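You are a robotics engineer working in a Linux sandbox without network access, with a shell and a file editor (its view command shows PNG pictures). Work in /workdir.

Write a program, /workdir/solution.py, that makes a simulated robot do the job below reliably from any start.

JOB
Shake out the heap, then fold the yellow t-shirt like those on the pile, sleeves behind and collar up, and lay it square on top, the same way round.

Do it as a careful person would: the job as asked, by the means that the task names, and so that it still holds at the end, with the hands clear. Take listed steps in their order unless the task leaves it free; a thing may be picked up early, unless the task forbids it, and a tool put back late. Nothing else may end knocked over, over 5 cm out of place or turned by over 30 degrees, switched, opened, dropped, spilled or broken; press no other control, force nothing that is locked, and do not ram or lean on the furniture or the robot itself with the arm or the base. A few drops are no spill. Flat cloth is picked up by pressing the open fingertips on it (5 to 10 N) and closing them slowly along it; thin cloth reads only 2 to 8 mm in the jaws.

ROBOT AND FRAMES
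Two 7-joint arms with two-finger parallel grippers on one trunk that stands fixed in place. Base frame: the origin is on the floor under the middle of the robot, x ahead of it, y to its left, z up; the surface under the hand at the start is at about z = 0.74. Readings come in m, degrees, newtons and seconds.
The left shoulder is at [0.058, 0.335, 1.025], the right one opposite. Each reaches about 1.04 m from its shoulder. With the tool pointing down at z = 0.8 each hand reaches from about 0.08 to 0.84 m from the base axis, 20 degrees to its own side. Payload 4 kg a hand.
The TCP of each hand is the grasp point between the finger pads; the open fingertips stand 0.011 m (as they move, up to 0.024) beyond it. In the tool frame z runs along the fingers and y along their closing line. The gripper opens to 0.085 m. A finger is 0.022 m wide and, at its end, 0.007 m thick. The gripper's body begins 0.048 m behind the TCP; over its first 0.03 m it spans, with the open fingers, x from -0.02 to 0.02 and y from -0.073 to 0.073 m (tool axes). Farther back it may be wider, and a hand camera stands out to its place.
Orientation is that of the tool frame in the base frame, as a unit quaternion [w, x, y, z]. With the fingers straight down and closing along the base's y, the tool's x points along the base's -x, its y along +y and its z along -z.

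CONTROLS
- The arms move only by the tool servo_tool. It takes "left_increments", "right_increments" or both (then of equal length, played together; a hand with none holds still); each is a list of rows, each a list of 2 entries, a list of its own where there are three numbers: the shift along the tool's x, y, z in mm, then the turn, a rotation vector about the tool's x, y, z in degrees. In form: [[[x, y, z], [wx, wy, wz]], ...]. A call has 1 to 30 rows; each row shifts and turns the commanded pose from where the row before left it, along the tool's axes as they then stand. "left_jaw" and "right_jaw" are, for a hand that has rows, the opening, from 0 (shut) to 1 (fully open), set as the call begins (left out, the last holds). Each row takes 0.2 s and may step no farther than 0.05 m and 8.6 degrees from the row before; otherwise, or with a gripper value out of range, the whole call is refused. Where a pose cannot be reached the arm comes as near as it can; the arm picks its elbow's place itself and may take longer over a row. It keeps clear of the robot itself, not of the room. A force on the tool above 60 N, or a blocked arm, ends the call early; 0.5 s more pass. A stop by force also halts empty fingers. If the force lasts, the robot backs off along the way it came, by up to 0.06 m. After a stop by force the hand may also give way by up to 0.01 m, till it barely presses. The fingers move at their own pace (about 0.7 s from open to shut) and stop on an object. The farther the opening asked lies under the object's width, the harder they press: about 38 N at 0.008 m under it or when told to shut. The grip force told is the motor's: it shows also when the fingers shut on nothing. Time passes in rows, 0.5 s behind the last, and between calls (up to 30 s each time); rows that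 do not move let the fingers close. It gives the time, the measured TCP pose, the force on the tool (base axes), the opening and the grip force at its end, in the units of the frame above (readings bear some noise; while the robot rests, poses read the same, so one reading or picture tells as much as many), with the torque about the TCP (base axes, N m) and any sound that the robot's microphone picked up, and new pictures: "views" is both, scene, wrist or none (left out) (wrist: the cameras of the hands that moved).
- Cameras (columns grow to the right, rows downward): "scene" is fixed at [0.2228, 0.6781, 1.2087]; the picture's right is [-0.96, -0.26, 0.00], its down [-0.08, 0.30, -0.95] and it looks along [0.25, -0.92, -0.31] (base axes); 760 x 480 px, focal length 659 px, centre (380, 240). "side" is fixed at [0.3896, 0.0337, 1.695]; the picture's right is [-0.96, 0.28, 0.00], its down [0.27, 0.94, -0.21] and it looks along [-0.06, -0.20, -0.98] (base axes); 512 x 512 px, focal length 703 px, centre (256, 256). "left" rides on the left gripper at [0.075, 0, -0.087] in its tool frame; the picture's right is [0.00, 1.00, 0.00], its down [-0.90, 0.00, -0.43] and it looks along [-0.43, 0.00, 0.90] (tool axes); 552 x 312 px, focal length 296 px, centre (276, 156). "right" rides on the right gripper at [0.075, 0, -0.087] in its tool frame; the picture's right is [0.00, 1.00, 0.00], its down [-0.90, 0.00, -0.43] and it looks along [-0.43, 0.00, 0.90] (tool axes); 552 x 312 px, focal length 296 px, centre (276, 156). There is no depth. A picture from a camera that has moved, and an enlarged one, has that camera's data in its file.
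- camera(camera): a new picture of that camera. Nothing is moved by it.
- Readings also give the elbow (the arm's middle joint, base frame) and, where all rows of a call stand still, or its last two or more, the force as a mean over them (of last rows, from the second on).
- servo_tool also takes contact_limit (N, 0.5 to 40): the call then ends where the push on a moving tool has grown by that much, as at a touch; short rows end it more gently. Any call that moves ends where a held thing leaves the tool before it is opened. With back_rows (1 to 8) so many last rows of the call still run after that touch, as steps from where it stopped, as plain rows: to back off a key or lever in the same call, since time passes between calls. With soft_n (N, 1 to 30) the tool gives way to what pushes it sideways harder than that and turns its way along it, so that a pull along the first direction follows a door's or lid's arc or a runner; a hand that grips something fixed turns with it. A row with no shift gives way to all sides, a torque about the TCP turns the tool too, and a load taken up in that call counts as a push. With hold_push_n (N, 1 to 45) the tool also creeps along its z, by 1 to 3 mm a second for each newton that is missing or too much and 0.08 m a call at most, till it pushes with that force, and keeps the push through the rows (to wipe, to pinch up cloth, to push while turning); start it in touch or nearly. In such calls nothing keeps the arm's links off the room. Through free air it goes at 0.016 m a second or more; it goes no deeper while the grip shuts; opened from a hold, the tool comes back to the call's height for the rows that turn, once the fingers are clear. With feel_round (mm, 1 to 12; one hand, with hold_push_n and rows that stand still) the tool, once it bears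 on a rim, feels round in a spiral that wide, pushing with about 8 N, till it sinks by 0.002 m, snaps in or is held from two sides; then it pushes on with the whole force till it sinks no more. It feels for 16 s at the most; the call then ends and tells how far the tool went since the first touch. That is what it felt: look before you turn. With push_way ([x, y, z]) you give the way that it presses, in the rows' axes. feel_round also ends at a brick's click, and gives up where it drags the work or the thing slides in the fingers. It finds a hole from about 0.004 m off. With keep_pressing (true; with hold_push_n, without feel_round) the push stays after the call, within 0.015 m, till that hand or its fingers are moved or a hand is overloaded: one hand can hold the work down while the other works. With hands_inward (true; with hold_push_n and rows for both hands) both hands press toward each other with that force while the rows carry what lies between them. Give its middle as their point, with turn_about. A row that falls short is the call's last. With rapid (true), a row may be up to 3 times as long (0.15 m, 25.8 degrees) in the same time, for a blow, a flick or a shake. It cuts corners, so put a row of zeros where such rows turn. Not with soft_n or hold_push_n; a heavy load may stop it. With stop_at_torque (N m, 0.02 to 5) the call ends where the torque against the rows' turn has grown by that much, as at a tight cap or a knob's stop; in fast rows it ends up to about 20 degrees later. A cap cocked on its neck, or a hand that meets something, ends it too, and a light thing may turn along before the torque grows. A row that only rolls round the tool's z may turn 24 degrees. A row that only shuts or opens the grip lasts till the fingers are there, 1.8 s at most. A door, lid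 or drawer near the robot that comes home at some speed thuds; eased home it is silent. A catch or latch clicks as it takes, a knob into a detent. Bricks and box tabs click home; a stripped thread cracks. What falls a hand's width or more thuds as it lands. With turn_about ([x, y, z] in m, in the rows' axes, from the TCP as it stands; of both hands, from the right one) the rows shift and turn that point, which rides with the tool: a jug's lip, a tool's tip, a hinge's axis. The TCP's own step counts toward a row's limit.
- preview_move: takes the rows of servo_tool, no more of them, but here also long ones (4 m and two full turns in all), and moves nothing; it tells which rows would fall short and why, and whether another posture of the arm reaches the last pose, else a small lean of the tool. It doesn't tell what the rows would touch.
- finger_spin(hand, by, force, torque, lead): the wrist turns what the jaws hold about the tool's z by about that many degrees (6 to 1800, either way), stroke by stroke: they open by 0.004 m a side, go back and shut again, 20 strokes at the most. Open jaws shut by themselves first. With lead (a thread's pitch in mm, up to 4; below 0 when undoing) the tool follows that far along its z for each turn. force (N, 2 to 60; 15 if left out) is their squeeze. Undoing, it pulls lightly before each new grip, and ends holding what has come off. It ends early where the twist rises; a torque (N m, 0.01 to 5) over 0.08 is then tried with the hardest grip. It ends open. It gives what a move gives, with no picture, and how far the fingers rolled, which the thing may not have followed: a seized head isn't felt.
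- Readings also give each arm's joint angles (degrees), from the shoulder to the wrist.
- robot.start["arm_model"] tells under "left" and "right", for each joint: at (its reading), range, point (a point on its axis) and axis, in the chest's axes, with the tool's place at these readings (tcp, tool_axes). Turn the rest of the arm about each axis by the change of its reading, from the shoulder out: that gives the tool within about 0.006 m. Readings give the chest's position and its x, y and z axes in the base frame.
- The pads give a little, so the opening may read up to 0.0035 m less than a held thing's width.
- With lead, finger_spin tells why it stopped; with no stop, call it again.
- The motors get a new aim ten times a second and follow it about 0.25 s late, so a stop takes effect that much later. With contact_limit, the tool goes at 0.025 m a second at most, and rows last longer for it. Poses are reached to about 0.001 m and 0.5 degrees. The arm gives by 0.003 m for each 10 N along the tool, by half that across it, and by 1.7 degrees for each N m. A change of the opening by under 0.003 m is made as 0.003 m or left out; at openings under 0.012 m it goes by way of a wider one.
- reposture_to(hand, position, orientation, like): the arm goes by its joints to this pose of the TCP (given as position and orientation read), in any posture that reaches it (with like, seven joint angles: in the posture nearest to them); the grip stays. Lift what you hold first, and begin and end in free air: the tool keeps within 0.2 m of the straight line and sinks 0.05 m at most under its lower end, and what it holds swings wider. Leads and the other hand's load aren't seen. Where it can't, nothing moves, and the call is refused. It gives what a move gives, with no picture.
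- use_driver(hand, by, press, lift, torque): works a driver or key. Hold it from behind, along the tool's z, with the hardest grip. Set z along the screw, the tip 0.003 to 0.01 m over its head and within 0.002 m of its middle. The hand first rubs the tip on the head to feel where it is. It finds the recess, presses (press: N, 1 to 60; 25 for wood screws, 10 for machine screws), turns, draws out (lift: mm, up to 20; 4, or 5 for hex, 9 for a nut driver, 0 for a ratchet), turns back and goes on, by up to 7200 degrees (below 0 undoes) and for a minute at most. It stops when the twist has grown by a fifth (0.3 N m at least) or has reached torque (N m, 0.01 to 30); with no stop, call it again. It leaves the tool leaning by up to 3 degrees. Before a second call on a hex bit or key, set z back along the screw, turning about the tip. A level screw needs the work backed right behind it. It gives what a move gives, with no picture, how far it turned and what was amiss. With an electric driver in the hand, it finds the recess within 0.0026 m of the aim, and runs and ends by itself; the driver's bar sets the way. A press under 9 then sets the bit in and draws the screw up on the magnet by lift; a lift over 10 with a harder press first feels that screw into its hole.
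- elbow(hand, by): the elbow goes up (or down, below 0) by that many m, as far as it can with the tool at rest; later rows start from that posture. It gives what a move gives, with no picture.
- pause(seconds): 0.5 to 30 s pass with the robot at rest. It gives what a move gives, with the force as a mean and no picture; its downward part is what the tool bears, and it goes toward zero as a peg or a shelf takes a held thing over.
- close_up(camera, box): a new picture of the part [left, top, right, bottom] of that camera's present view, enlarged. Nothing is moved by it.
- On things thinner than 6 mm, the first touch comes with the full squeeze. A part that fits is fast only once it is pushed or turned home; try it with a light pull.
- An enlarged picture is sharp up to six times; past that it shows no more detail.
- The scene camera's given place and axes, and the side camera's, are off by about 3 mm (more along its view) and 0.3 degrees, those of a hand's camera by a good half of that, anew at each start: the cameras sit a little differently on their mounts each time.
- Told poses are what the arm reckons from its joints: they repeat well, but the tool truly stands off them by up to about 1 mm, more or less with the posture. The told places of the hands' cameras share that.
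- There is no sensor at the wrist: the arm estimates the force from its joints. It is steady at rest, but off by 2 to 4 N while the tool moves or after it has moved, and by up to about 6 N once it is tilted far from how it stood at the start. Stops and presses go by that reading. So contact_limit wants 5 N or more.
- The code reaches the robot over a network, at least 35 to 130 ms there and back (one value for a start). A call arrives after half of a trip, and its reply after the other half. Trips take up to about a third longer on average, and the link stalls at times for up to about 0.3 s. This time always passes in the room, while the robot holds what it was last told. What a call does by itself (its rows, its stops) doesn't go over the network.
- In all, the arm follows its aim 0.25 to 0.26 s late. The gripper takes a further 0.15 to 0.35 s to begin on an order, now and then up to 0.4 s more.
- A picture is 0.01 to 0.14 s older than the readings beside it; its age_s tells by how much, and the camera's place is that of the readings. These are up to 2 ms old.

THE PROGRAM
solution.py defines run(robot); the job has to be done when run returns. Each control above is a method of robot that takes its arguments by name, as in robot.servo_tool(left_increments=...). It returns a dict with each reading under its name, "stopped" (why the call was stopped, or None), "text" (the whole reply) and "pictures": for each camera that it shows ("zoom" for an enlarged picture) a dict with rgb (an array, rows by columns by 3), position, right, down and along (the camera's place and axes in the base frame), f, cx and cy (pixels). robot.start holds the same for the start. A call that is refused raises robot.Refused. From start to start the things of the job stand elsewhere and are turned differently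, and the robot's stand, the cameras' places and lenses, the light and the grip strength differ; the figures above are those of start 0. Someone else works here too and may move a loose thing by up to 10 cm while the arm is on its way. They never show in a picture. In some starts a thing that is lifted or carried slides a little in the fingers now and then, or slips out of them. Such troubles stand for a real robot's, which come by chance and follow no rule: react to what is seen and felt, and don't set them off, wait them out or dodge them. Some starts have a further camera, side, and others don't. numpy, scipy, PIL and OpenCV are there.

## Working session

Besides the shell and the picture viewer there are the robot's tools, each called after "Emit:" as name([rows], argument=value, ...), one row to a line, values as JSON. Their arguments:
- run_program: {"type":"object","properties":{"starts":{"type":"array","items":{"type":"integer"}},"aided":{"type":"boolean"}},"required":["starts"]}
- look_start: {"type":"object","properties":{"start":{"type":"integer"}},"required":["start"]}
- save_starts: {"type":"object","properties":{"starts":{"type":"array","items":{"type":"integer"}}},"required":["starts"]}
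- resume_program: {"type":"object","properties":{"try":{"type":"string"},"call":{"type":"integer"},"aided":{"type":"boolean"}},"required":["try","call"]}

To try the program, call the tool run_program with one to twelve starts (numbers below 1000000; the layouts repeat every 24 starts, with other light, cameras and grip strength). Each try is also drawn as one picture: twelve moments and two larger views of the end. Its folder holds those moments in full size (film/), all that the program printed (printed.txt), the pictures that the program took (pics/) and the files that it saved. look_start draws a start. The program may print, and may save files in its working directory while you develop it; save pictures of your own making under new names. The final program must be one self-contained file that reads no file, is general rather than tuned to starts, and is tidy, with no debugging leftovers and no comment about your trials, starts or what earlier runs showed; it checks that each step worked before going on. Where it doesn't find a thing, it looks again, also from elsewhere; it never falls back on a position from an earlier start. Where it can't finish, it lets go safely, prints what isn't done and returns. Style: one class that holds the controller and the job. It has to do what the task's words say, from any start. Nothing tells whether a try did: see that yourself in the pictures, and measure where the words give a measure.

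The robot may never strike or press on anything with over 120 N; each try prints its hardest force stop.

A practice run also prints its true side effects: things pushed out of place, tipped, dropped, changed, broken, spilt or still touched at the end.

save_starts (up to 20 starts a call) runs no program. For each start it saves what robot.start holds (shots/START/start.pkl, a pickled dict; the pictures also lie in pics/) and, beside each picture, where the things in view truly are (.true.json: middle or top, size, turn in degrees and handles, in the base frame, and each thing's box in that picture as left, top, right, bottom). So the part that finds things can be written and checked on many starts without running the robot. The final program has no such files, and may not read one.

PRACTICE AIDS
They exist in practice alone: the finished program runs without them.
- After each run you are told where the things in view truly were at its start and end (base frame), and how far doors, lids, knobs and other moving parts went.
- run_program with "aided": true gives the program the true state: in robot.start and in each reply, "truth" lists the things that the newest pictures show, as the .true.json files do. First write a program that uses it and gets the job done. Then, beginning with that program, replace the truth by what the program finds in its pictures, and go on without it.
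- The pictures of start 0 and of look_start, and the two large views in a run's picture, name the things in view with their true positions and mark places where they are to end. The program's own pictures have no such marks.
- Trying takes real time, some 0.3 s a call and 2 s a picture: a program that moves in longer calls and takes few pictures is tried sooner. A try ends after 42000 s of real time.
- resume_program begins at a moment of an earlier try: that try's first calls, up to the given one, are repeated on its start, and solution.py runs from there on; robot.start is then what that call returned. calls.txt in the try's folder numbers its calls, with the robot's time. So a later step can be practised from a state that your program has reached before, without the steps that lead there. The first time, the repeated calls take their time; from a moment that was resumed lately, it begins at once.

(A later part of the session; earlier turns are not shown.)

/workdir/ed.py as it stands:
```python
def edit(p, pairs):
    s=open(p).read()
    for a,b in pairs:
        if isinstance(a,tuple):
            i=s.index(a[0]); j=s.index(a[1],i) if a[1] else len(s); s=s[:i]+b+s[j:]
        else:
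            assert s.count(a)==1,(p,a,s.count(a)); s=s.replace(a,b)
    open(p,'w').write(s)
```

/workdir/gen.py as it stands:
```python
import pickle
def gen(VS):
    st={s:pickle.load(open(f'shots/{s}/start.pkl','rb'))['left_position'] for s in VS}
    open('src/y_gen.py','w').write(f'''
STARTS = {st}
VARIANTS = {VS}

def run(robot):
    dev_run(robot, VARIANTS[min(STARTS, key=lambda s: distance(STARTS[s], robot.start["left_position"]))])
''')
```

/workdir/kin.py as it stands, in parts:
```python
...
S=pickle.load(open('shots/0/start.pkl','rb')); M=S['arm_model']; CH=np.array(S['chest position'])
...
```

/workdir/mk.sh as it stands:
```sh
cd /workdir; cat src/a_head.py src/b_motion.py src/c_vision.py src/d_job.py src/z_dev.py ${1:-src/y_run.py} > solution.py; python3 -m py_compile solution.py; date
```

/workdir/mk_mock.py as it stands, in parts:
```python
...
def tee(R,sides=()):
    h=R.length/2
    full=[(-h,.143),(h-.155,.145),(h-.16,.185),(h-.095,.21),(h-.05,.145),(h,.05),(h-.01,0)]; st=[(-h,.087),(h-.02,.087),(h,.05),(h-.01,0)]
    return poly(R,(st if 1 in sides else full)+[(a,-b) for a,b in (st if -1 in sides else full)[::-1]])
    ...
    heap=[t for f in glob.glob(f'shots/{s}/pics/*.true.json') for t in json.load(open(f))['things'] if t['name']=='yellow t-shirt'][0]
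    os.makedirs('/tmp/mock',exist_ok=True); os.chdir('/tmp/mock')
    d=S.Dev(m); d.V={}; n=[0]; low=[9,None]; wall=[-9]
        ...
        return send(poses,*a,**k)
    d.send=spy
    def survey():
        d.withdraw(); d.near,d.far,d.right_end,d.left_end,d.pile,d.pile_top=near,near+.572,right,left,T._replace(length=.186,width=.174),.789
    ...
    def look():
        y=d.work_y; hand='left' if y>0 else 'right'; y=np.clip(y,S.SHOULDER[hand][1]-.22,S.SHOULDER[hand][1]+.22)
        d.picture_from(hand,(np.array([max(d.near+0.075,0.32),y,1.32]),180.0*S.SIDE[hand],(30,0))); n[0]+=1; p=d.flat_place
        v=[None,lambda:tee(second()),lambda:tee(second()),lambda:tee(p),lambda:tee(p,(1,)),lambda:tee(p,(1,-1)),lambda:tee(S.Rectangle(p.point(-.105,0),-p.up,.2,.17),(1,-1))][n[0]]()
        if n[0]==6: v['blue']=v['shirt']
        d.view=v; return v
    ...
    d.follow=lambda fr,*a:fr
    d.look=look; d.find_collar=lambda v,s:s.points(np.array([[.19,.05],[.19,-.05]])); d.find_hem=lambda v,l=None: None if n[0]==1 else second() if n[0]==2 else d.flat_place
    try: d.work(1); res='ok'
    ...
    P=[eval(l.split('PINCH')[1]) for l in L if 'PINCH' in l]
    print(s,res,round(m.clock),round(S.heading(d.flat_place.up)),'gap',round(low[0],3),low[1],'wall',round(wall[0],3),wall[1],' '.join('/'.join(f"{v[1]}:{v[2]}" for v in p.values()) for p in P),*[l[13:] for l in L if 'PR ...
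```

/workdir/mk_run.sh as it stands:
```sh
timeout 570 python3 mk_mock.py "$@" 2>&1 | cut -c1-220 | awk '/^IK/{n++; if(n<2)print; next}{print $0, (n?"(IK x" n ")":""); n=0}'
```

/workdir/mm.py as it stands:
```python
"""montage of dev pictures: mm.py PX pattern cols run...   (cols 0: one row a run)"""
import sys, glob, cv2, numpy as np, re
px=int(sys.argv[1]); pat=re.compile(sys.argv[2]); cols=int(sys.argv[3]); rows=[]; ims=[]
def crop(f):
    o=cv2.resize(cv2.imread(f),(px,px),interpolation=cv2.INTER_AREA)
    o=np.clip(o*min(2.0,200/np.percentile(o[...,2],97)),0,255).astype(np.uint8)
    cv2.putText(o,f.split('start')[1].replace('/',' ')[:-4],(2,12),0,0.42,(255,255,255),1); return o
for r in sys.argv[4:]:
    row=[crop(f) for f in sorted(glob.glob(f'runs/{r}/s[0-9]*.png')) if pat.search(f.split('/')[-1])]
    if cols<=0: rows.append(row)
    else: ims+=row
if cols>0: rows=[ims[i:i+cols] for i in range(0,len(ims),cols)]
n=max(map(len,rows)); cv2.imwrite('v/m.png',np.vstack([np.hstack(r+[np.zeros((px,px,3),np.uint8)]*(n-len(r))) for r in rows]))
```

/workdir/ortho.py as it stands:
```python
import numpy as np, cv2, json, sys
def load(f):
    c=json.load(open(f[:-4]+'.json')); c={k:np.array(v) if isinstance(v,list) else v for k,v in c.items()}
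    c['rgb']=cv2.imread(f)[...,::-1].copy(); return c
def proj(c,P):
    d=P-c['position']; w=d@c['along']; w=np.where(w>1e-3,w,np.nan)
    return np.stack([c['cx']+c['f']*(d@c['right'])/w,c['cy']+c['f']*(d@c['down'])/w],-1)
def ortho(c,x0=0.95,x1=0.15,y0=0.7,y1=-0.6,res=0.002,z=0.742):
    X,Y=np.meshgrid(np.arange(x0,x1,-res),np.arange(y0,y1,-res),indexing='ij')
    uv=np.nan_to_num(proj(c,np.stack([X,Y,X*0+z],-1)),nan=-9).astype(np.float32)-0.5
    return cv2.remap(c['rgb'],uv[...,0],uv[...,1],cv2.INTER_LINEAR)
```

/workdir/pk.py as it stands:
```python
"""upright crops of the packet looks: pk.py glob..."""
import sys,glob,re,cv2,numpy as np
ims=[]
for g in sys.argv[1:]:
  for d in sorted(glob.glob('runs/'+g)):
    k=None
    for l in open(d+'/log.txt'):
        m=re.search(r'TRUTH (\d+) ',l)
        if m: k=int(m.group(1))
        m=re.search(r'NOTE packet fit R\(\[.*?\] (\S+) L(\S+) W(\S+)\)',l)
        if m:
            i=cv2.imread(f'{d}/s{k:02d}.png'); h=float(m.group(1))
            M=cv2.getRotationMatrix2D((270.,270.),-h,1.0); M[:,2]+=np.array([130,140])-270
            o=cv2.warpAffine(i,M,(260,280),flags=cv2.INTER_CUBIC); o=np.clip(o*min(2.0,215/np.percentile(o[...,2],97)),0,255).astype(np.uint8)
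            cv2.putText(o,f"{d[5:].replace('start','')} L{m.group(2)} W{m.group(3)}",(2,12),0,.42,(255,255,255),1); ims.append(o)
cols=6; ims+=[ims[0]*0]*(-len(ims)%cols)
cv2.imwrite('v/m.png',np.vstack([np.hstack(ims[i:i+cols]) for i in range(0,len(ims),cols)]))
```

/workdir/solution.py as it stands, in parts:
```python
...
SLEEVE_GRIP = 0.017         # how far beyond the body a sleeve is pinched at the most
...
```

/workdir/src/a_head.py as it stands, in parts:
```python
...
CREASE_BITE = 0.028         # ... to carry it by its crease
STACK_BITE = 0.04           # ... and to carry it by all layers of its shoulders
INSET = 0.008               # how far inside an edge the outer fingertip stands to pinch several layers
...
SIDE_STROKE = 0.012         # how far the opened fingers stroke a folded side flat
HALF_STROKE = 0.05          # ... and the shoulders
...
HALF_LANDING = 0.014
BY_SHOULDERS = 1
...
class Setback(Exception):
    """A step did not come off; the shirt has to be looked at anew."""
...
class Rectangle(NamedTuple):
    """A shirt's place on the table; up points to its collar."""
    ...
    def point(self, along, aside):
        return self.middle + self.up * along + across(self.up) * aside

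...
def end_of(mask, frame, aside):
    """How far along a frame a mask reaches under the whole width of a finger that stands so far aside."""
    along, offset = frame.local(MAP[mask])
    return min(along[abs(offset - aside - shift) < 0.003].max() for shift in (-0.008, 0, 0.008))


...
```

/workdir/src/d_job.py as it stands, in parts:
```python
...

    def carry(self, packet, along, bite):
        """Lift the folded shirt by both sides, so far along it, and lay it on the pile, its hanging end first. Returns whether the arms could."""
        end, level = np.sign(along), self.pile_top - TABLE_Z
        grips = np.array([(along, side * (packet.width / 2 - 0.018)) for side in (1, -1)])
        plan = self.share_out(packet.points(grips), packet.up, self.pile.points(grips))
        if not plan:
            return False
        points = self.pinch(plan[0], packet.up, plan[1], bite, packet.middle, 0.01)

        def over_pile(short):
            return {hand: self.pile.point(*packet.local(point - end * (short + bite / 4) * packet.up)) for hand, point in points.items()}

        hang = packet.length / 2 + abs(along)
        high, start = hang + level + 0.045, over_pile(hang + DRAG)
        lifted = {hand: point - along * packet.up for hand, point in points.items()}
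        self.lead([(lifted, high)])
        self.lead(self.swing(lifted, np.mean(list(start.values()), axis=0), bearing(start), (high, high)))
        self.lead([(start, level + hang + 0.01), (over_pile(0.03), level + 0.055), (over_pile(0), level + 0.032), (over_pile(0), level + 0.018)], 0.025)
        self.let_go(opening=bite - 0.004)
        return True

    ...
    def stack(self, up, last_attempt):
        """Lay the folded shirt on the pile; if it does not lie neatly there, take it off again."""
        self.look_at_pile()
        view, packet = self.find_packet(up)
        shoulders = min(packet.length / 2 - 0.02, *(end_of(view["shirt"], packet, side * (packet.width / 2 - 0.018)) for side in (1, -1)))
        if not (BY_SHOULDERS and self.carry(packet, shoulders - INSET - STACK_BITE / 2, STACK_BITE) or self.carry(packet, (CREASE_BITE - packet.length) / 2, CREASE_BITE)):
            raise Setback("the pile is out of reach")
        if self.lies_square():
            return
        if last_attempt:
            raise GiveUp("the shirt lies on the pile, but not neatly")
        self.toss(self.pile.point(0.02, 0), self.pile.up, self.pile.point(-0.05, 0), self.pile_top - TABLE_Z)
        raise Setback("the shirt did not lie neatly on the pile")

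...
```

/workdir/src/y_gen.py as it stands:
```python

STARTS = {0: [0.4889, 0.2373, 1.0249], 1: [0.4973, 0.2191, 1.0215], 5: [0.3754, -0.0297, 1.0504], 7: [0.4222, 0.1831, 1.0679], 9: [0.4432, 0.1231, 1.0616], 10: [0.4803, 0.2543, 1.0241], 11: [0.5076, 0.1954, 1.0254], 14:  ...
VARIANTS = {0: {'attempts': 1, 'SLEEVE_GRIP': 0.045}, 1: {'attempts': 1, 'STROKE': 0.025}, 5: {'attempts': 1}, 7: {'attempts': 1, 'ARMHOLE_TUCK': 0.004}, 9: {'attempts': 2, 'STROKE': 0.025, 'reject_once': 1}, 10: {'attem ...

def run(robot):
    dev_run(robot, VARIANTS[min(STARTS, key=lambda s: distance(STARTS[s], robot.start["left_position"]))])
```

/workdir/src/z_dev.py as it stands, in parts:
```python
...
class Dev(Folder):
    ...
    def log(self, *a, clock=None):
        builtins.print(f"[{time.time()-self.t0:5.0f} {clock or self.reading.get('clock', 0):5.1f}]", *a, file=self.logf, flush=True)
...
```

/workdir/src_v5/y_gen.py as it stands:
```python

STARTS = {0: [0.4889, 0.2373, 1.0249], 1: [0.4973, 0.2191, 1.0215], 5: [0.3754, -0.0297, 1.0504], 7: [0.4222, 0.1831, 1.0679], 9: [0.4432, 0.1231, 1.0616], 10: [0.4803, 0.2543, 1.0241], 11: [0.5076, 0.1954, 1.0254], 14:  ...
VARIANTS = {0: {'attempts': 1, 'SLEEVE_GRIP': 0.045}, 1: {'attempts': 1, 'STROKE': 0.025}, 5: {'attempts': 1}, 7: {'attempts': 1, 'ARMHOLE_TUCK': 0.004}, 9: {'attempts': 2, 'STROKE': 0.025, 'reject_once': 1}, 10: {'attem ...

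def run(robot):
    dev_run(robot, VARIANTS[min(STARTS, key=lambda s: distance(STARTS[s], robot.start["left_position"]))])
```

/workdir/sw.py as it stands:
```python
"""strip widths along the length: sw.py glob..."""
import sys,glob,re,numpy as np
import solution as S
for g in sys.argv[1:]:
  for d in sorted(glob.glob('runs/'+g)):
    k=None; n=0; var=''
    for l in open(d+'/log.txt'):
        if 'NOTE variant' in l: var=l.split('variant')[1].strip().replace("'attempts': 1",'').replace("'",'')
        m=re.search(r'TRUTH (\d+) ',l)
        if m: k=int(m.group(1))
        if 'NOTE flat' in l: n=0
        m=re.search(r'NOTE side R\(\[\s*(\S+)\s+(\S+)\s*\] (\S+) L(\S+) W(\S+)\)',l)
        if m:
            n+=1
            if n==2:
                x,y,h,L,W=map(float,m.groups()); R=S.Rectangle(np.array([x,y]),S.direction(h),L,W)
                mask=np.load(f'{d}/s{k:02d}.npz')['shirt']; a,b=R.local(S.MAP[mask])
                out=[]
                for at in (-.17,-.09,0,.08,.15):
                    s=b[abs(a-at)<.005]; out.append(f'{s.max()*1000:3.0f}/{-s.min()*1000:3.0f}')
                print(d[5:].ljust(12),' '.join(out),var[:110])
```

```bash
cd /workdir && sed -n 1,46p mock.py
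```

```text
"""kinematic smoke test: static picture of the table, no physics"""
import sys, os, pickle, numpy as np, cv2
from scipy.spatial.transform import Rotation as Rot
from ortho import load, proj
import kin
class Mock:
    class Refused(Exception): pass
    def __init__(s, pics):
        s.start=pickle.load(open('/workdir/shots/0/start.pkl','rb')); s.pics=pics; s.clock=0
        s.pose={h:(np.array(s.start[h+'_position']),Rot.from_quat(np.roll(s.start[h+'_orientation'],-1))) for h in('left','right')}
        s.q={h:np.array(s.start[h+'_joint angles']) for h in s.pose}; s.w=dict(left=.085,right=.085); s.check=True
    def render(s,h):
        p,R=s.pose[h]; c=dict(position=p+R.apply([.075,0,-.087]),right=R.apply([0,1,0]),down=R.apply([-.902,0,-.431]),along=R.apply([-.431,0,.902]),f=296.,cx=276.,cy=156.)
        u,v=np.meshgrid(np.arange(552)+.5,np.arange(312)+.5); d=c['along']+((u-276)/296)[...,None]*c['right']+((v-156)/296)[...,None]*c['down']
        P=c['position']+d*((0.76-c['position'][2])/np.minimum(d[...,2],-1e-3))[...,None]
        out=np.full((312,552,3),120,np.uint8)
        for q in s.pics:
            uv=np.nan_to_num(proj(q,P),nan=-9).astype(np.float32); o=cv2.remap(q['rgb'],uv[...,0],uv[...,1],1,borderMode=cv2.BORDER_REPLICATE); ok=(uv[...,0]>0)&(uv[...,0]<552)&(uv[...,1]>0)&(uv[...,1]<230); out[ok]=o[ok]
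        c['rgb']=out; return c
    def reply(s,hs=()):
        r=dict(stopped=None,text='',clock=s.clock,pictures={h:s.render(h) for h in hs})
        r['truth']=[dict(name='yellow t-shirt',own_corners=[[.40,.0,.75],[.40,.27,.75],[.68,.33,.75],[.68,-.06,.75]],neck=[.72,.135,.75],lies_open=0.9)]
        for h,(p,R) in s.pose.items(): r.update({h+'_position':p.tolist(),h+'_orientation':np.roll(R.as_quat(),1).tolist(),h+'_width':s.w[h],h+'_contact_force':[0,0,0]})
        return r
    def servo_tool(s,**k):
        hs=[h for h in s.pose if h+'_increments' in k]; m=3 if k.get('rapid') else 1
        assert len({len(k[h+'_increments']) for h in hs})==1
        for h in hs:
            assert 1<=len(k[h+'_increments'])<=30
            p,R=s.pose[h]
            for d,w in k[h+'_increments']:
                assert np.linalg.norm(d)<=50*m and np.linalg.norm(w)<=8.6*m,(d,w)
                p=p+R.apply(np.array(d)/1000); R=R*Rot.from_rotvec(w,degrees=True)
                if s.check:
                    s.q[h],e,a=kin.ik(h,p,R,s.q[h])
                    if e>.003 or a>1: print('IK',h,p.round(3),round(e,3),round(a,1),s.q[h].round())
            s.pose[h]=(p,R)
            if h+'_jaw' in k: assert 0<=k[h+'_jaw']<=1; s.w[h]=max(.085*k[h+'_jaw'],.003)
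        s.clock+=.2*len(k[hs[0]+'_increments'])+.6
        return s.reply(hs if k.get('views') else ())
    def reposture_to(s,hand,position,orientation,like):
        s.pose[hand]=(np.array(position),Rot.from_quat(np.roll(orientation,-1))); s.q[hand]=kin.ik(hand,*s.pose[hand],like)[0]; return s.reply()
    def camera(s,camera): return dict(pictures={camera:s.render(camera if camera in s.pose else 'left')})
    def close_up(s,camera,box): return dict(pictures={'zoom':s.render(camera)})
    def pause(s,seconds): return s.reply()
if __name__=='__main__':
```

```bash
cd /workdir && python3 - <<'E'
from ed import edit
edit('src/d_job.py',[('(short + bite / 4)','(short + bite / 2)')])
edit('mock.py',[("h+'_contact_force':[0,0,0]}","h+'_contact_force':[0,0,0],h+'_elbow':[.058,.335*(1 if h=='left' else -1),1.4]}")])
edit('mk_mock.py',[("    d.send=spy\n","    d.send=spy; d.snap=lambda n:None\n"),
("v=[None,lambda:tee(second()),lambda:tee(second()),lambda:tee(p),lambda:tee(p,(1,)),lambda:tee(p,(1,-1)),lambda:tee(S.Rectangle(p.point(-.105,0),-p.up,.2,.17),(1,-1))][n[0]]()\n        if n[0]==6: v['blue']=v['shirt']",
 "who=sys._getframe(1); name=who.f_code.co_name\n        if name=='shake_out': v=tee(second()) if n[0]<3 else tee(p)\n        elif name=='fold_side': v=tee(p,((1,) if who.f_locals['side']==1 else (1,-1))[:2 if not who.f_locals['marks'] else -1])\n        else: v=tee(S.Rectangle(p.point(-.105,0),-p.up,.2,.17),(1,-1)); v['blue']=v['shirt']"),
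("*[l[13:] for l in L if 'PRINT' in l]","*[l[13:] for l in L if 'PRINT' in l],'BY',d.by"),
("    d.look=look;","    carry=d.carry\n    def c2(p,a,b):\n        ok=carry(p,a,b); d.by=round(a,3); return ok\n    d.carry=c2; d.by=None\n    d.look=look;")])
E
sh mk.sh; (sh mk_run.sh 0 1 2 3 4 5 6 7 8 9 10 11 > /tmp/a.txt &) ; sed 's#/tmp/mock#/tmp/mock2#g' mk_mock.py > mk_mock2.py; sed 's/mk_mock.py/mk_mock2.py/' mk_run.sh > mk_run2.sh; sh mk_run2.sh 12 13 14 15 16 17 18 19 20 21 22 23; sleep 20; cat /tmp/a.txt
```

```text
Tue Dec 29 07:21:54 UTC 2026
12 ok 116 135 gap 0.02 (1, 'right') wall -0.01 5 0:0/0:0 0:0/0:0 0:0/0:0 40:27/0:0 0:0/0:0 0:0/0:0 BY 0.052 
13 ok 118 -145 gap 0.023 (1, 'right') wall -0.009 2 0:0/0:0 0:0/0:0 0:0/0:0 0:0/0:0 0:0/0:0 0:0/-20:9 BY 0.053 
14 ok 143 160 gap 0.005 (2, 'right') wall -0.041 2 0:0/-60:45 30:45/0:6 0:6 0:0 0:21 0:0 0:18/0:0 -10:21/-10:45 BY 0.052 
15 ok 118 -145 gap 0.031 (5, 'right') wall -0.039 2 0:0/0:0 0:0/0:0 0:0/0:0 0:0/0:0 0:0/0:0 0:0/-40:30 BY 0.052 
16 ok 118 145 gap 0.01 (1, 'right') wall -0.034 2 0:0/0:0 0:0/0:0 0:0/0:0 40:30/0:0 0:0/0:0 -30:18/0:0 BY 0.052 
17 ok 119 -135 gap 0.029 (5, 'right') wall -0.027 1 0:0/0:0 0:0/0:0 0:0/0:0 0:0/0:0 0:0/0:0 0:0/-50:27 BY 0.052 
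18 ok 117 135 gap 0.014 (1, 'right') wall -0.008 2 0:0/0:0 0:0/0:0 0:0/0:0 50:30/0:0 0:0/0:0 0:3/0:0 BY 0.052 
19 ok 117 145 gap 0.023 (3, 'right') wall -0.024 2 0:0/-10:9 0:6/0:0 0:0/0:0 50:42/0:0 0:0/0:0 -10:12/0:3 BY 0.053 
20 ok 117 135 gap 0.018 (1, 'right') wall -0.004 5 0:0/0:0 0:0/0:0 0:0/0:0 60:27/0:0 0:0/0:0 0:0/0:0 BY 0.052 
21 ok 118 -145 gap 0.042 (1, 'left') wall -0.01 2 0:0/0:0 0:0/0:0 0:0/0:0 0:0/0:0 0:0/0:0 0:0/-20:12 BY 0.052 
22 ok 118 -145 gap 0.025 (1, 'right') wall -0.022 3 0:0/0:0 0:0/0:0 0:12/0:0 0:0/0:0 0:0/0:0 0:0/-50:27 BY 0.052 
23 ok 119 -145 gap 0.035 (1, 'right') wall -0.023 2 0:0/0:0 0:0/0:0 0:0/0:0 0:0/0:0 0:0/0:0 0:0/-40:18 BY 0.053 
0 ok 119 -135 gap 0.02 (1, 'right') wall -0.017 2 0:0/0:0 0:0/0:0 0:0/0:0 0:0/0:0 0:0/0:0 0:0/-40:18 BY 0.052 
1 ok 118 -135 gap 0.028 (5, 'right') wall -0.013 2 0:0/0:0 0:0/0:0 0:0/0:0 0:0/0:0 0:0/0:0 0:0/30:18 BY 0.052 
2 ok 116 145 gap 0.015 (2, 'right') wall -0.013 2 0:0/0:0 0:0/0:0 0:0/0:0 30:27/0:0 0:0/0:0 -10:6/0:0 BY 0.052 
3 ok 117 145 gap 0.027 (2, 'right') wall -0.006 2 0:0/0:0 0:0/0:0 0:0/0:0 40:33/0:0 0:0/0:0 0:0/0:0 BY 0.052 
4 ok 118 145 gap 0.012 (1, 'right') wall -0.028 2 0:0/0:0 0:3/0:0 0:0/0:0 50:36/0:0 0:0/0:0 -10:21/0:0 BY 0.052 
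5 ok 119 145 gap 0.017 (1, 'right') wall -0.043 2 0:12/0:0 0:0/0:0 0:0/0:0 30:27/0:0 0:0/0:0 0:0/0:0 BY -0.086 
6 ok 119 -135 gap 0.014 (1, 'right') wall -0.012 2 0:0/0:0 0:0/0:0 0:0/0:0 0:0/0:0 0:0/0:0 0:0/30:15 BY 0.052 
7 ok 118 145 gap 0.018 (1, 'right') wall -0.024 2 0:0/0:0 0:9/0:0 0:0/0:0 50:42/0:0 0:0/0:0 -10:12/0:3 BY 0.052 
8 ok 117 145 gap 0.024 (1, 'right') wall -0.008 2 0:0/0:3 0:0/0:0 0:0/0:0 40:33/0:0 0:0/0:0 0:0/0:0 BY 0.053 
9 ok 118 -145 gap 0.037 (5, 'right') wall -0.025 3 0:0/0:0 0:0/0:0 -10:18/0:0 0:0/0:0 0:0/0:0 0:0/40:21 BY 0.052 
10 ok 119 -145 gap 0.034 (5, 'right') wall -0.033 2 0:0/0:0 0:0/0:0 0:0/0:0 0:0/0:0 0:0/0:0 0:0/-50:21 BY 0.053 
11 ok 119 -145 gap 0.032 (6, 'left') wall -0.013 2 0:0/0:0 0:0/0:0 0:0/0:0 0:0/0:0 0:0/0:0 0:0/-20:18 BY 0.053 
```

```bash
cd /workdir && python3 - <<'E'
from ed import edit
edit('src/d_job.py',[("def carry(self, packet, along, bite):","def carry(self, packet, along, aside, bite):"),
("grips = np.array([(along, side * (packet.width / 2 - 0.018)) for side in (1, -1)])","grips = np.array([(along, aside), (along, -aside)])"),
(("        shoulders = min(","            raise Setback(\"the pile is out"),'''        out = packet.width / 2 - 0.024
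        shoulders = min(packet.length / 2 - 0.02, *(end_of(view["shirt"], packet, at) for at in (out, -out)))
        if not (BY_SHOULDERS and self.carry(packet, shoulders - INSET - STACK_BITE / 2, out, STACK_BITE)
                or self.carry(packet, (CREASE_BITE - packet.length) / 2, packet.width / 2 - 0.018, CREASE_BITE)):
''')])
edit('mk_mock.py',[("def c2(p,a,b):\n        ok=carry(p,a,b)","def c2(p,a,*b):\n        ok=carry(p,a,*b)")])
E
sh mk.sh; sed 's#/tmp/mock#/tmp/mock2#g' mk_mock.py > mk_mock2.py; (sh mk_run.sh 0 1 2 3 4 5 6 7 8 9 10 11 > /tmp/a.txt &) ;  sh mk_run2.sh 12 13 14 15 16 17 18 19 20 21 22 23; sleep 15; cat /tmp/a.txt
```

```text
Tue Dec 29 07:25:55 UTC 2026
12 ok 117 135 gap 0.02 (1, 'right') wall -0.01 5 0:0/0:0 0:0/0:0 0:0/0:0 40:27/0:0 0:0/0:0 0:0/0:0 BY 0.052 
13 ok 118 -145 gap 0.023 (1, 'right') wall -0.009 2 0:0/0:0 0:0/0:0 0:0/0:0 0:0/0:0 0:0/0:0 0:0/-10:18 BY 0.053 
14 ok 143 160 gap 0.005 (2, 'right') wall -0.041 2 0:0/-60:45 30:45/0:6 0:6 0:0 0:21 0:0 0:18/0:0 -10:21/-10:45 BY 0.052 
15 ok 118 -145 gap 0.031 (5, 'right') wall -0.039 2 0:0/0:0 0:0/0:0 0:0/0:0 0:0/0:0 0:0/0:0 0:0/-40:30 BY 0.052 
16 ok 118 145 gap 0.01 (1, 'right') wall -0.034 2 0:0/0:0 0:0/0:0 0:0/0:0 40:30/0:0 0:0/0:0 -30:18/0:0 BY 0.052 
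17 ok 119 -135 gap 0.029 (5, 'right') wall -0.027 1 0:0/0:0 0:0/0:0 0:0/0:0 0:0/0:0 0:0/0:0 0:0/-50:27 BY 0.052 
18 ok 117 135 gap 0.014 (1, 'right') wall -0.008 2 0:0/0:0 0:0/0:0 0:0/0:0 50:30/0:0 0:0/0:0 0:3/0:0 BY 0.052 
19 ok 117 145 gap 0.023 (3, 'right') wall -0.024 2 0:0/-10:9 0:6/0:0 0:0/0:0 50:42/0:0 0:0/0:0 -10:12/0:3 BY 0.053 
20 ok 117 135 gap 0.018 (1, 'right') wall -0.004 5 0:0/0:0 0:0/0:0 0:0/0:0 60:27/0:0 0:0/0:0 0:0/0:0 BY 0.052 
21 ok 118 -145 gap 0.042 (1, 'left') wall -0.01 2 0:0/0:0 0:0/0:0 0:0/0:0 0:0/0:0 0:0/0:0 0:0/-20:12 BY 0.052 
22 ok 118 -145 gap 0.025 (1, 'right') wall -0.022 3 0:0/0:0 0:0/0:0 0:12/0:0 0:0/0:0 0:0/0:0 0:0/-50:27 BY 0.052 
23 ok 119 -145 gap 0.035 (1, 'right') wall -0.023 2 0:0/0:0 0:0/0:0 0:0/0:0 0:0/0:0 0:0/0:0 0:0/-40:18 BY 0.053 
0 ok 119 -135 gap 0.02 (1, 'right') wall -0.017 2 0:0/0:0 0:0/0:0 0:0/0:0 0:0/0:0 0:0/0:0 0:0/-40:18 BY 0.052 
1 ok 118 -135 gap 0.028 (5, 'right') wall -0.013 2 0:0/0:0 0:0/0:0 0:0/0:0 0:0/0:0 0:0/0:0 0:0/0:0 BY -0.086 
2 ok 116 145 gap 0.015 (2, 'right') wall -0.013 2 0:0/0:0 0:0/0:0 0:0/0:0 30:27/0:0 0:0/0:0 -10:6/0:0 BY 0.052 
3 ok 117 145 gap 0.027 (2, 'right') wall -0.006 2 0:0/0:0 0:0/0:0 0:0/0:0 40:33/0:0 0:0/0:0 0:0/0:0 BY 0.052 
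4 ok 118 145 gap 0.012 (1, 'right') wall -0.028 2 0:0/0:0 0:3/0:0 0:0/0:0 50:36/0:0 0:0/0:0 -10:21/0:0 BY 0.052 
5 ok 119 145 gap 0.017 (1, 'right') wall -0.043 2 0:12/0:0 0:0/0:0 0:0/0:0 30:27/0:0 0:0/0:0 0:0/0:0 BY -0.086 
6 ok 119 -135 gap 0.014 (1, 'right') wall -0.012 2 0:0/0:0 0:0/0:0 0:0/0:0 0:0/0:0 0:0/0:0 0:0/30:15 BY 0.052 
7 ok 118 145 gap 0.018 (1, 'right') wall -0.024 2 0:0/0:0 0:9/0:0 0:0/0:0 50:42/0:0 0:0/0:0 -10:12/0:6 BY 0.052 
8 ok 117 145 gap 0.024 (1, 'right') wall -0.008 2 0:0/0:3 0:0/0:0 0:0/0:0 40:33/0:0 0:0/0:0 0:0/0:0 BY 0.053 
9 ok 118 -145 gap 0.037 (5, 'right') wall -0.025 3 0:0/0:0 0:0/0:0 -10:18/0:0 0:0/0:0 0:0/0:0 0:0/40:21 BY 0.052 
10 ok 120 -145 gap 0.034 (5, 'right') wall -0.033 2 0:0/0:0 0:0/0:0 0:0/0:0 0:0/0:0 0:0/0:0 0:0/-50:21 BY 0.053 
11 ok 119 -145 gap 0.032 (6, 'left') wall -0.013 2 0:0/0:0 0:0/0:0 0:0/0:0 0:0/0:0 0:0/0:0 0:0/-20:18 BY 0.053 
```

```bash
cd /workdir && python3 - <<'E'
from gen import gen
A=dict(attempts=1)
gen({0:dict(A),11:dict(A,STACK_BITE=.05),17:dict(A,STACK_BITE=.032,SIDE_STROKE=.035),19:dict(A,HALF_STROKE=.065),
22:dict(A,SIDE_STROKE=.035),10:dict(A,HALF_STROKE=.065,STACK_BITE=.05),15:dict(A,HALF_STROKE=.04,HALF_LANDING=.011),9:dict(A,SIDE_STROKE=.035,HALF_LANDING=.011),
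2:dict(A,SIDE_STROKE=.035,STACK_BITE=.05),3:dict(A),12:dict(A,STACK_BITE=.032,HALF_STROKE=.065),5:dict(A,SIDE_STROKE=.035,SLEEVE_GRIP=.04)})
E
sh mk.sh src/y_gen.py; tail -6 solution.py | cut -c1-400
```

```text
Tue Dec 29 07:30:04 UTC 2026

STARTS = {0: [0.4889, 0.2373, 1.0249], 11: [0.5076, 0.1954, 1.0254], 17: [0.4943, 0.2258, 1.0542], 19: [0.4663, 0.2802, 1.0897], 22: [0.4878, 0.2402, 1.0397], 10: [0.4803, 0.2543, 1.0241], 15: [0.4976, 0.2187, 1.009], 9: [0.4432, 0.1231, 1.0616], 2: [0.4976, 0.2173, 1.0335], 3: [0.5095, 0.1906, 1.0237], 12: [0.5018, 0.2078, 1.0459], 5: [0.3754, -0.0297, 1.0504]}
VARIANTS = {0: {'attempts': 1}, 11: {'attempts': 1, 'STACK_BITE': 0.05}, 17: {'attempts': 1, 'STACK_BITE': 0.032, 'SIDE_STROKE': 0.035}, 19: {'attempts': 1, 'HALF_STROKE': 0.065}, 22: {'attempts': 1, 'SIDE_STROKE': 0.035}, 10: {'attempts': 1, 'HALF_STROKE': 0.065, 'STACK_BITE': 0.05}, 15: {'attempts': 1, 'HALF_STROKE': 0.04, 'HALF_LANDING': 0.011}, 9: {'attempts': 1, 'SIDE_STROKE': 0.035, 'HALF_LA

def run(robot):
    dev_run(robot, VARIANTS[min(STARTS, key=lambda s: distance(STARTS[s], robot.start["left_position"]))])
```

Emit:
run_program(starts=[0,11,17,19,22,10,15,9,2,3,12,5], aided=true)

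```text
start 0: the program ran to its end; ended at 580 s after 266 calls; force stops 0; side effects: none; picture: runs/015_start0/film.png
truly, at the start (base frame, m): yellow t-shirt middle [0.451, -0.044, 0.774], its own corners (two of the hem, then the upper outer ends) [[0.349, -0.066, 0.742], [0.444, -0.076, 0.741], [0.528, -0.104, 0.743], [0.415, 0.053, 0.741]], the middle of its top edge [0.549, -0.001, 0.751], 23% lying open; folded yellow t-shirt middle [0.44, -0.271, 0.778], turned -115.0 degrees; folded yellow t-shirt middle [0.439, -0.27, 0.758], turned -116.0 degrees; pile board middle [0.444, -0.271, 0.744], turned -116.0 degrees
truly, at the end (base frame, m): yellow t-shirt middle [0.47, 0.126, 0.744], its own corners (two of the hem, then the upper outer ends) [[0.373, 0.342, 0.744], [0.627, 0.3, 0.742], [0.572, 0.025, 0.741], [0.312, 0.066, 0.741]], the middle of its top edge [0.448, -0.051, 0.742], 91% lying open; folded yellow t-shirt middle [0.44, -0.271, 0.778], turned -115.0 degrees; folded yellow t-shirt middle [0.439, -0.27, 0.758], turned -116.0 degrees; pile board middle [0.444, -0.271, 0.744], turned -116.0 degrees
 be shaken out flat")
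<run_path>.GiveUp: the shirt could not be shaken out flat

start 11: the program ran to its end; ended at 232 s after 103 calls; force stops 0; side effects: none; picture: runs/015_start11/film.png
truly, at the start (base frame, m): yellow t-shirt middle [0.443, 0.011, 0.774], its own corners (two of the hem, then the upper outer ends) [[0.339, 0.005, 0.742], [0.431, -0.02, 0.741], [0.51, -0.06, 0.743], [0.422, 0.112, 0.741]], the middle of its top edge [0.546, 0.038, 0.751], 23% lying open; folded yellow t-shirt middle [0.588, -0.276, 0.778], turned -123.0 degrees; folded yellow t-shirt middle [0.586, -0.272, 0.758], turned -124.0 degrees; pile board middle [0.592, -0.276, 0.744], turned -124.0 degrees
truly, at the end (base frame, m): yellow t-shirt middle [0.568, -0.259, 0.802], its own corners (two of the hem, then the upper outer ends) [[0.643, -0.288, 0.797], [0.607, -0.321, 0.81], [0.582, -0.313, 0.8], [0.627, -0.255, 0.809]], the middle of its top edge [0.636, -0.303, 0.799], 25% lying open; folded yellow t-shirt middle [0.588, -0.276, 0.778], turned -123.0 degrees; folded yellow t-shirt middle [0.586, -0.272, 0.758], turned -124.0 degrees; pile board middle [0.592, -0.276, 0.744], turned -124.0 degrees
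 but not neatly")
<run_path>.GiveUp: the shirt lies on the pile, but not neatly

start 17: the program ran to its end; ended at 193 s after 75 calls; force stops 0; side effects: none; picture: runs/015_start17/film.png
truly, at the start (base frame, m): yellow t-shirt middle [0.541, 0.043, 0.774], its own corners (two of the hem, then the upper outer ends) [[0.446, 0.001, 0.742], [0.54, 0.011, 0.741], [0.628, 0.001, 0.743], [0.485, 0.131, 0.741]], the middle of its top edge [0.627, 0.106, 0.751], 23% lying open; folded yellow t-shirt middle [0.492, -0.182, 0.778], turned -99.0 degrees; folded yellow t-shirt middle [0.494, -0.18, 0.758], turned -101.0 degrees; pile board middle [0.496, -0.181, 0.744], turned -100.0 degrees
truly, at the end (base frame, m): yellow t-shirt middle [0.574, 0.302, 0.755], its own corners (two of the hem, then the upper outer ends) [[0.603, 0.394, 0.757], [0.655, 0.342, 0.752], [0.649, 0.323, 0.752], [0.538, 0.345, 0.765]], the middle of its top edge [0.621, 0.242, 0.766], 27% lying open
ot on the pile")
<run_path>.GiveUp: the shirt is not folded and not on the pile

start 19: the program ran to its end; ended at 218 s after 92 calls; force stops 0; side effects: none; picture: runs/015_start19/film.png
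truly, at the start (base frame, m): yellow t-shirt middle [0.64, 0.095, 0.774], its own corners (two of the hem, then the upper outer ends) [[0.537, 0.106, 0.742], [0.623, 0.067, 0.741], [0.694, 0.014, 0.743], [0.636, 0.199, 0.741]], the middle of its top edge [0.747, 0.106, 0.751], 22% lying open; folded yellow t-shirt middle [0.636, -0.222, 0.778], turned -103.0 degrees; folded yellow t-shirt middle [0.638, -0.22, 0.758], turned -105.0 degrees; pile board middle [0.64, -0.221, 0.744], turned -104.0 degrees
truly, at the end (base frame, m): yellow t-shirt middle [0.609, -0.209, 0.803], its own corners (two of the hem, then the upper outer ends) [[0.697, -0.157, 0.79], [0.665, -0.265, 0.796], [0.623, -0.303, 0.791], [0.66, -0.158, 0.797]], the middle of its top edge [0.694, -0.226, 0.79], 27% lying open; folded yellow t-shirt middle [0.636, -0.222, 0.778], turned -103.0 degrees; folded yellow t-shirt middle [0.638, -0.22, 0.758], turned -105.0 degrees; pile board middle [0.64, -0.221, 0.744], turned -104.0 degrees
 but not neatly")
<run_path>.GiveUp: the shirt lies on the pile, but not neatly

start 22: the program ran to its end; ended at 207 s after 88 calls; force stops 0; side effects: none; picture: runs/015_start22/film.png
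truly, at the start (base frame, m): yellow t-shirt middle [0.604, -0.056, 0.774], its own corners (two of the hem, then the upper outer ends) [[0.5, -0.064, 0.742], [0.592, -0.087, 0.741], [0.671, -0.126, 0.743], [0.581, 0.045, 0.741]], the middle of its top edge [0.706, -0.027, 0.751], 23% lying open; folded yellow t-shirt middle [0.661, -0.295, 0.778], turned -93.0 degrees; folded yellow t-shirt middle [0.664, -0.293, 0.758], turned -94.0 degrees; pile board middle [0.664, -0.294, 0.744], turned -93.0 degrees
truly, at the end (base frame, m): yellow t-shirt middle [0.638, -0.29, 0.808], its own corners (two of the hem, then the upper outer ends) [[0.707, -0.249, 0.795], [0.673, -0.357, 0.793], [0.643, -0.332, 0.805], [0.649, -0.241, 0.803]], the middle of its top edge [0.706, -0.334, 0.833], 24% lying open; folded yellow t-shirt middle [0.661, -0.295, 0.778], turned -93.0 degrees; folded yellow t-shirt middle [0.664, -0.293, 0.758], turned -94.0 degrees; pile board middle [0.664, -0.294, 0.744], turned -93.0 degrees

start 10: the program ran to its end; ended at 186 s after 78 calls; force stops 0; side effects: none; picture: runs/015_start10/film.png
truly, at the start (base frame, m): yellow t-shirt middle [0.474, 0.029, 0.774], its own corners (two of the hem, then the upper outer ends) [[0.37, 0.036, 0.742], [0.458, 0.0, 0.741], [0.531, -0.05, 0.743], [0.465, 0.132, 0.741]], the middle of its top edge [0.58, 0.044, 0.751], 23% lying open; folded yellow t-shirt middle [0.629, -0.23, 0.778], turned -80.0 degrees; folded yellow t-shirt middle [0.632, -0.224, 0.758], turned -81.0 degrees; pile board middle [0.632, -0.228, 0.744], turned -80.0 degrees
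truly, at the end (base frame, m): yellow t-shirt middle [0.646, 0.254, 0.753], its own corners (two of the hem, then the upper outer ends) [[0.69, 0.322, 0.749], [0.74, 0.267, 0.755], [0.726, 0.251, 0.749], [0.612, 0.323, 0.747]], the middle of its top edge [0.687, 0.343, 0.748], 32% lying open
ot on the pile")
<run_path>.GiveUp: the shirt is not folded and not on the pile

start 15: the program ran to its end; ended at 226 s after 100 calls; force stops 0; side effects: none; picture: runs/015_start15/film.png
truly, at the start (base frame, m): yellow t-shirt middle [0.471, 0.064, 0.774], its own corners (two of the hem, then the upper outer ends) [[0.367, 0.06, 0.742], [0.458, 0.034, 0.741], [0.536, -0.009, 0.743], [0.452, 0.165, 0.741]], the middle of its top edge [0.575, 0.089, 0.751], 23% lying open; folded yellow t-shirt middle [0.585, -0.197, 0.778], turned -75.0 degrees; folded yellow t-shirt middle [0.587, -0.19, 0.758], turned -77.0 degrees; pile board middle [0.588, -0.195, 0.744], turned -76.0 degrees
truly, at the end (base frame, m): yellow t-shirt middle [0.542, -0.198, 0.803], its own corners (two of the hem, then the upper outer ends) [[0.624, -0.126, 0.79], [0.49, -0.181, 0.791], [0.53, -0.239, 0.798], [0.547, -0.102, 0.782]], the middle of its top edge [0.597, -0.214, 0.817], 24% lying open; folded yellow t-shirt middle [0.585, -0.197, 0.778], turned -75.0 degrees; folded yellow t-shirt middle [0.587, -0.19, 0.758], turned -77.0 degrees; pile board middle [0.588, -0.195, 0.744], turned -76.0 degrees
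 but not neatly")
<run_path>.GiveUp: the shirt lies on the pile, but not neatly

start 9: the program ran to its end; ended at 198 s after 90 calls; force stops 0; side effects: none; picture: runs/015_start9/film.png
truly, at the start (base frame, m): yellow t-shirt middle [0.501, -0.099, 0.774], its own corners (two of the hem, then the upper outer ends) [[0.398, -0.115, 0.742], [0.491, -0.131, 0.741], [0.573, -0.164, 0.743], [0.47, 0.0, 0.741]], the middle of its top edge [0.601, -0.062, 0.751], 23% lying open; folded yellow t-shirt middle [0.648, -0.341, 0.778], turned -70.0 degrees; folded yellow t-shirt middle [0.649, -0.334, 0.758], turned -71.0 degrees; pile board middle [0.651, -0.338, 0.744], turned -71.0 degrees
truly, at the end (base frame, m): yellow t-shirt middle [0.663, -0.34, 0.801], its own corners (two of the hem, then the upper outer ends) [[0.734, -0.299, 0.798], [0.759, -0.368, 0.801], [0.751, -0.414, 0.795], [0.686, -0.29, 0.805]], the middle of its top edge [0.745, -0.289, 0.796], 30% lying open; folded yellow t-shirt middle [0.648, -0.341, 0.778], turned -70.0 degrees; folded yellow t-shirt middle [0.649, -0.334, 0.758], turned -71.0 degrees; pile board middle [0.651, -0.338, 0.744], turned -70.0 degrees
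 but not neatly")
<run_path>.GiveUp: the shirt lies on the pile, but not neatly

start 2: the program ran to its end; ended at 215 s after 92 calls; force stops 0; side effects: none; picture: runs/015_start2/film.png
truly, at the start (base frame, m): yellow t-shirt middle [0.604, 0.017, 0.774], its own corners (two of the hem, then the upper outer ends) [[0.503, -0.008, 0.742], [0.597, -0.015, 0.741], [0.682, -0.041, 0.743], [0.564, 0.113, 0.741]], the middle of its top edge [0.7, 0.063, 0.751], 23% lying open; folded yellow t-shirt middle [0.489, -0.303, 0.778], turned -78.0 degrees; folded yellow t-shirt middle [0.492, -0.296, 0.758], turned -79.0 degrees; pile board middle [0.492, -0.3, 0.744], turned -78.0 degrees
truly, at the end (base frame, m): yellow t-shirt middle [0.46, -0.31, 0.807], its own corners (two of the hem, then the upper outer ends) [[0.508, -0.204, 0.788], [0.519, -0.324, 0.79], [0.487, -0.314, 0.804], [0.48, -0.275, 0.81]], the middle of its top edge [0.535, -0.3, 0.793], 23% lying open; folded yellow t-shirt middle [0.489, -0.303, 0.778], turned -78.0 degrees; folded yellow t-shirt middle [0.492, -0.296, 0.758], turned -79.0 degrees; pile board middle [0.492, -0.3, 0.744], turned -78.0 degrees
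 but not neatly")
<run_path>.GiveUp: the shirt lies on the pile, but not neatly

start 3: the program ran to its end; ended at 234 s after 112 calls; force stops 0; side effects: none; picture: runs/015_start3/film.png
truly, at the start (base frame, m): yellow t-shirt middle [0.531, 0.027, 0.774], its own corners (two of the hem, then the upper outer ends) [[0.428, 0.01, 0.742], [0.522, -0.005, 0.741], [0.604, -0.037, 0.743], [0.499, 0.125, 0.741]], the middle of its top edge [0.63, 0.065, 0.751], 23% lying open; folded yellow t-shirt middle [0.631, -0.268, 0.778], turned -111.0 degrees; folded yellow t-shirt middle [0.631, -0.268, 0.758], turned -113.0 degrees; pile board middle [0.635, -0.268, 0.744], turned -112.0 degrees
truly, at the end (base frame, m): yellow t-shirt middle [0.603, -0.262, 0.804], its own corners (two of the hem, then the upper outer ends) [[0.728, -0.196, 0.79], [0.658, -0.339, 0.793], [0.615, -0.311, 0.8], [0.64, -0.187, 0.795]], the middle of its top edge [0.677, -0.276, 0.793], 27% lying open; folded yellow t-shirt middle [0.631, -0.268, 0.778], turned -111.0 degrees; folded yellow t-shirt middle [0.631, -0.268, 0.758], turned -113.0 degrees; pile board middle [0.635, -0.268, 0.744], turned -112.0 degrees
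 but not neatly")
<run_path>.GiveUp: the shirt lies on the pile, but not neatly

start 12: the program ran to its end; ended at 572 s after 265 calls; force stops 0; side effects: none; picture: runs/015_start12/film.png
truly, at the start (base frame, m): yellow t-shirt middle [0.544, 0.018, 0.774], its own corners (two of the hem, then the upper outer ends) [[0.441, 0.001, 0.742], [0.535, -0.014, 0.741], [0.617, -0.046, 0.743], [0.512, 0.116, 0.741]], the middle of its top edge [0.643, 0.056, 0.751], 23% lying open; folded yellow t-shirt middle [0.538, -0.252, 0.778], turned -91.0 degrees; folded yellow t-shirt middle [0.542, -0.25, 0.758], turned -93.0 degrees; pile board middle [0.542, -0.251, 0.744], turned -92.0 degrees
truly, at the end (base frame, m): yellow t-shirt middle [0.514, 0.12, 0.744], its own corners (two of the hem, then the upper outer ends) [[0.421, 0.339, 0.742], [0.664, 0.287, 0.742], [0.627, 0.007, 0.741], [0.37, 0.066, 0.741]], the middle of its top edge [0.487, -0.056, 0.742], 92% lying open; folded yellow t-shirt middle [0.538, -0.252, 0.778], turned -91.0 degrees; folded yellow t-shirt middle [0.542, -0.25, 0.758], turned -93.0 degrees; pile board middle [0.542, -0.251, 0.744], turned -92.0 degrees
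 be shaken out flat")
<run_path>.GiveUp: the shirt could not be shaken out flat

start 5: the program ran to its end; ended at 202 s after 87 calls; force stops 0; side effects: none; picture: runs/015_start5/film.png
truly, at the start (base frame, m): yellow t-shirt middle [0.652, -0.287, 0.774], its own corners (two of the hem, then the upper outer ends) [[0.552, -0.317, 0.742], [0.647, -0.319, 0.741], [0.733, -0.34, 0.743], [0.607, -0.194, 0.741]], the middle of its top edge [0.745, -0.235, 0.751], 22% lying open; folded yellow t-shirt middle [0.624, -0.517, 0.778], turned -77.0 degrees; folded yellow t-shirt middle [0.626, -0.51, 0.758], turned -79.0 degrees; pile board middle [0.627, -0.515, 0.744], turned -78.0 degrees
truly, at the end (base frame, m): yellow t-shirt middle [0.641, -0.51, 0.8], its own corners (two of the hem, then the upper outer ends) [[0.694, -0.428, 0.751], [0.728, -0.557, 0.801], [0.699, -0.579, 0.803], [0.682, -0.394, 0.767]], the middle of its top edge [0.717, -0.496, 0.806], 32% lying open; folded yellow t-shirt middle [0.624, -0.517, 0.778], turned -77.0 degrees; folded yellow t-shirt middle [0.626, -0.51, 0.758], turned -79.0 degrees; pile board middle [0.627, -0.515, 0.744], turned -78.0 degrees
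solution.py:625: RuntimeWarning: Mean of empty slice.
  cloth = (view["yellow"] | view["blue"])[(around > radius + 0.008) & (around < 0.06)].mean()
  ret = ret.dtype.type(ret / rcount)
 but not neatly")
<run_path>.GiveUp: the shirt lies on the pile, but not neatly
```

```bash
cd /workdir; cat > hd.py <<'E'
import glob,re,sys
for d in sorted(glob.glob('runs/'+sys.argv[1])):
    out=[]
    L=open(d+'/log.txt').read().splitlines()
    for l in L:
        if 'NOTE held' in l: out.append('/'.join(f'{float(x)*1000:.1f}' for x in re.findall(r'0\.\d+',l.split('held')[1]))+('R' if 'RETRY' in l else ''))
        for k,s in (('NOTE flat','|F|'),('NOTE side','s'),('NOTE packet R','|P|'),(' elbow rows','E')):
            if k in l: out.append(s)
        if 'PRINT' in l: out.append('!'+l.split(':')[-1][:30]+'!')
    print(d[5:].replace('start','').ljust(7),' '.join(out)[:230])
E
python3 hd.py '015_*'; python3 sw.py '015_*'; python3 pk.py '015_*'; cp v/m.png v/a.png; python3 mm.py 300 '_end' 4 $(cd runs; ls -d 015_*)
```

```text
015_0   3.2/3.6 E E 4.0/3.6 E 3.6/4.0 E 2.9/4.0 E 3.6/3.6 E 3.2/4.0 E 3.6/3.6 E 2.9/4.0 E 2.9/3.6 E 2.9/4.0 E 3.2/4.9 E 3.2/3.2 E 2.9/4.0 E 4.0/4.0 E 3.6/4.9 E 3.6/4.9
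015_10  E 3.2/4.3 E E 3.2/3.2 |F| 4.3/3.5 s E 2.4/4.1 s 3.5/1.9 ! the shirt is not folded like !
015_11  3.9/3.9 E E 3.1/3.6 |F| 3.1/3.6 2.0 s 3.1/5.9 s 2.8/3.1 |P| E 9.5/8.4
015_12  4.4/3.6 E 2.9/4.4 E 4.0/4.0 E 3.6/3.6 E 2.9/4.4 E 3.6/4.0 E 3.2/4.8 E 3.2/3.6 E 4.0/3.6 E 4.0/3.6 E 3.2/3.6 E 4.0/4.0 E 3.6/4.4 E 3.6/4.0 E 4.4/4.8 E 3.6/3.6
015_15  3.2/3.6 E 4.0/3.6 |F| 4.0/3.6 s E 3.2/3.2 3.2 s 6.0/3.2 |P| E 6.4/6.8
015_17  3.9/3.6 E 3.9/2.8 |F| 4.5/3.6 s 3.1/2.8 s 3.9/4.5 ! the shirt is not folded like !
015_19  4.5/4.5 E 3.5/4.5 |F| E 2.9/8.8 s E 2.9/4.0 s E 4.0/3.2 |P| E 7.2/8.3
015_2   4.3/3.5 E 3.5/4.1 |F| E 3.5/6.4 s E 2.3/4.1 s E 3.5/3.2 |P| E 6.4/6.7
015_22  3.2/4.3 3.2/3.6 |F| 2.9/3.2 s 3.6/5.2 s 3.6/3.2 |P| E 4.3/5.9
015_3   4.5/3.5 E 4.5/4.5 |F| E 3.5/3.5 2.9 s E 2.9/7.7 2.9 s E 4.5/2.6 |P| E 6.4/6.1
015_5   4.0/2.3 3.2/2.3 |F| 2.7/4.8 s 3.2/3.2 s 3.2/3.2 |P| 2.3/5.7
015_9   4.4/3.1 E 3.9/3.9 |F| 4.7/3.1 s 2.1/2.9 s E 2.1/2.9 |P| E 6.5/4.7
015_start10   80/ 90  84/ 96  90/ 93  94/ 89  92/ 88 {, HALF_STROKE: 0.065, STACK_BITE: 0.05}
015_start11   90/ 74  88/ 79  89/ 82  88/ 82  91/ 84 {, STACK_BITE: 0.05}
015_start15   85/ 86  91/ 93  91/ 92  98/ 87  87/ 76 {, HALF_STROKE: 0.04, HALF_LANDING: 0.011}
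015_start17   71/ 89  79/ 88  76/ 85  71/ 73  68/ 61 {, STACK_BITE: 0.032, SIDE_STROKE: 0.035}
015_start19   97/ 69  98/ 70  98/ 79  92/ 93  92/ 87 {, HALF_STROKE: 0.065}
015_start2    78/ 62  79/ 58  77/ 74  85/ 77  79/ 84 {, SIDE_STROKE: 0.035, STACK_BITE: 0.05}
015_start22   90/ 75  85/ 79  76/ 77  74/ 74  66/ 74 {, SIDE_STROKE: 0.035}
015_start3    86/ 93  88/ 81  85/ 88  95/ 89  74/ 89 {}
015_start5    79/ 62  83/ 64  80/ 69  88/ 68  75/ 68 {, SIDE_STROKE: 0.035, SLEEVE_GRIP: 0.04}
015_start9    68/ 92  74/ 93  75/ 86  88/ 79  70/ 79 {, SIDE_STROKE: 0.035, HALF_LANDING: 0.011}
```

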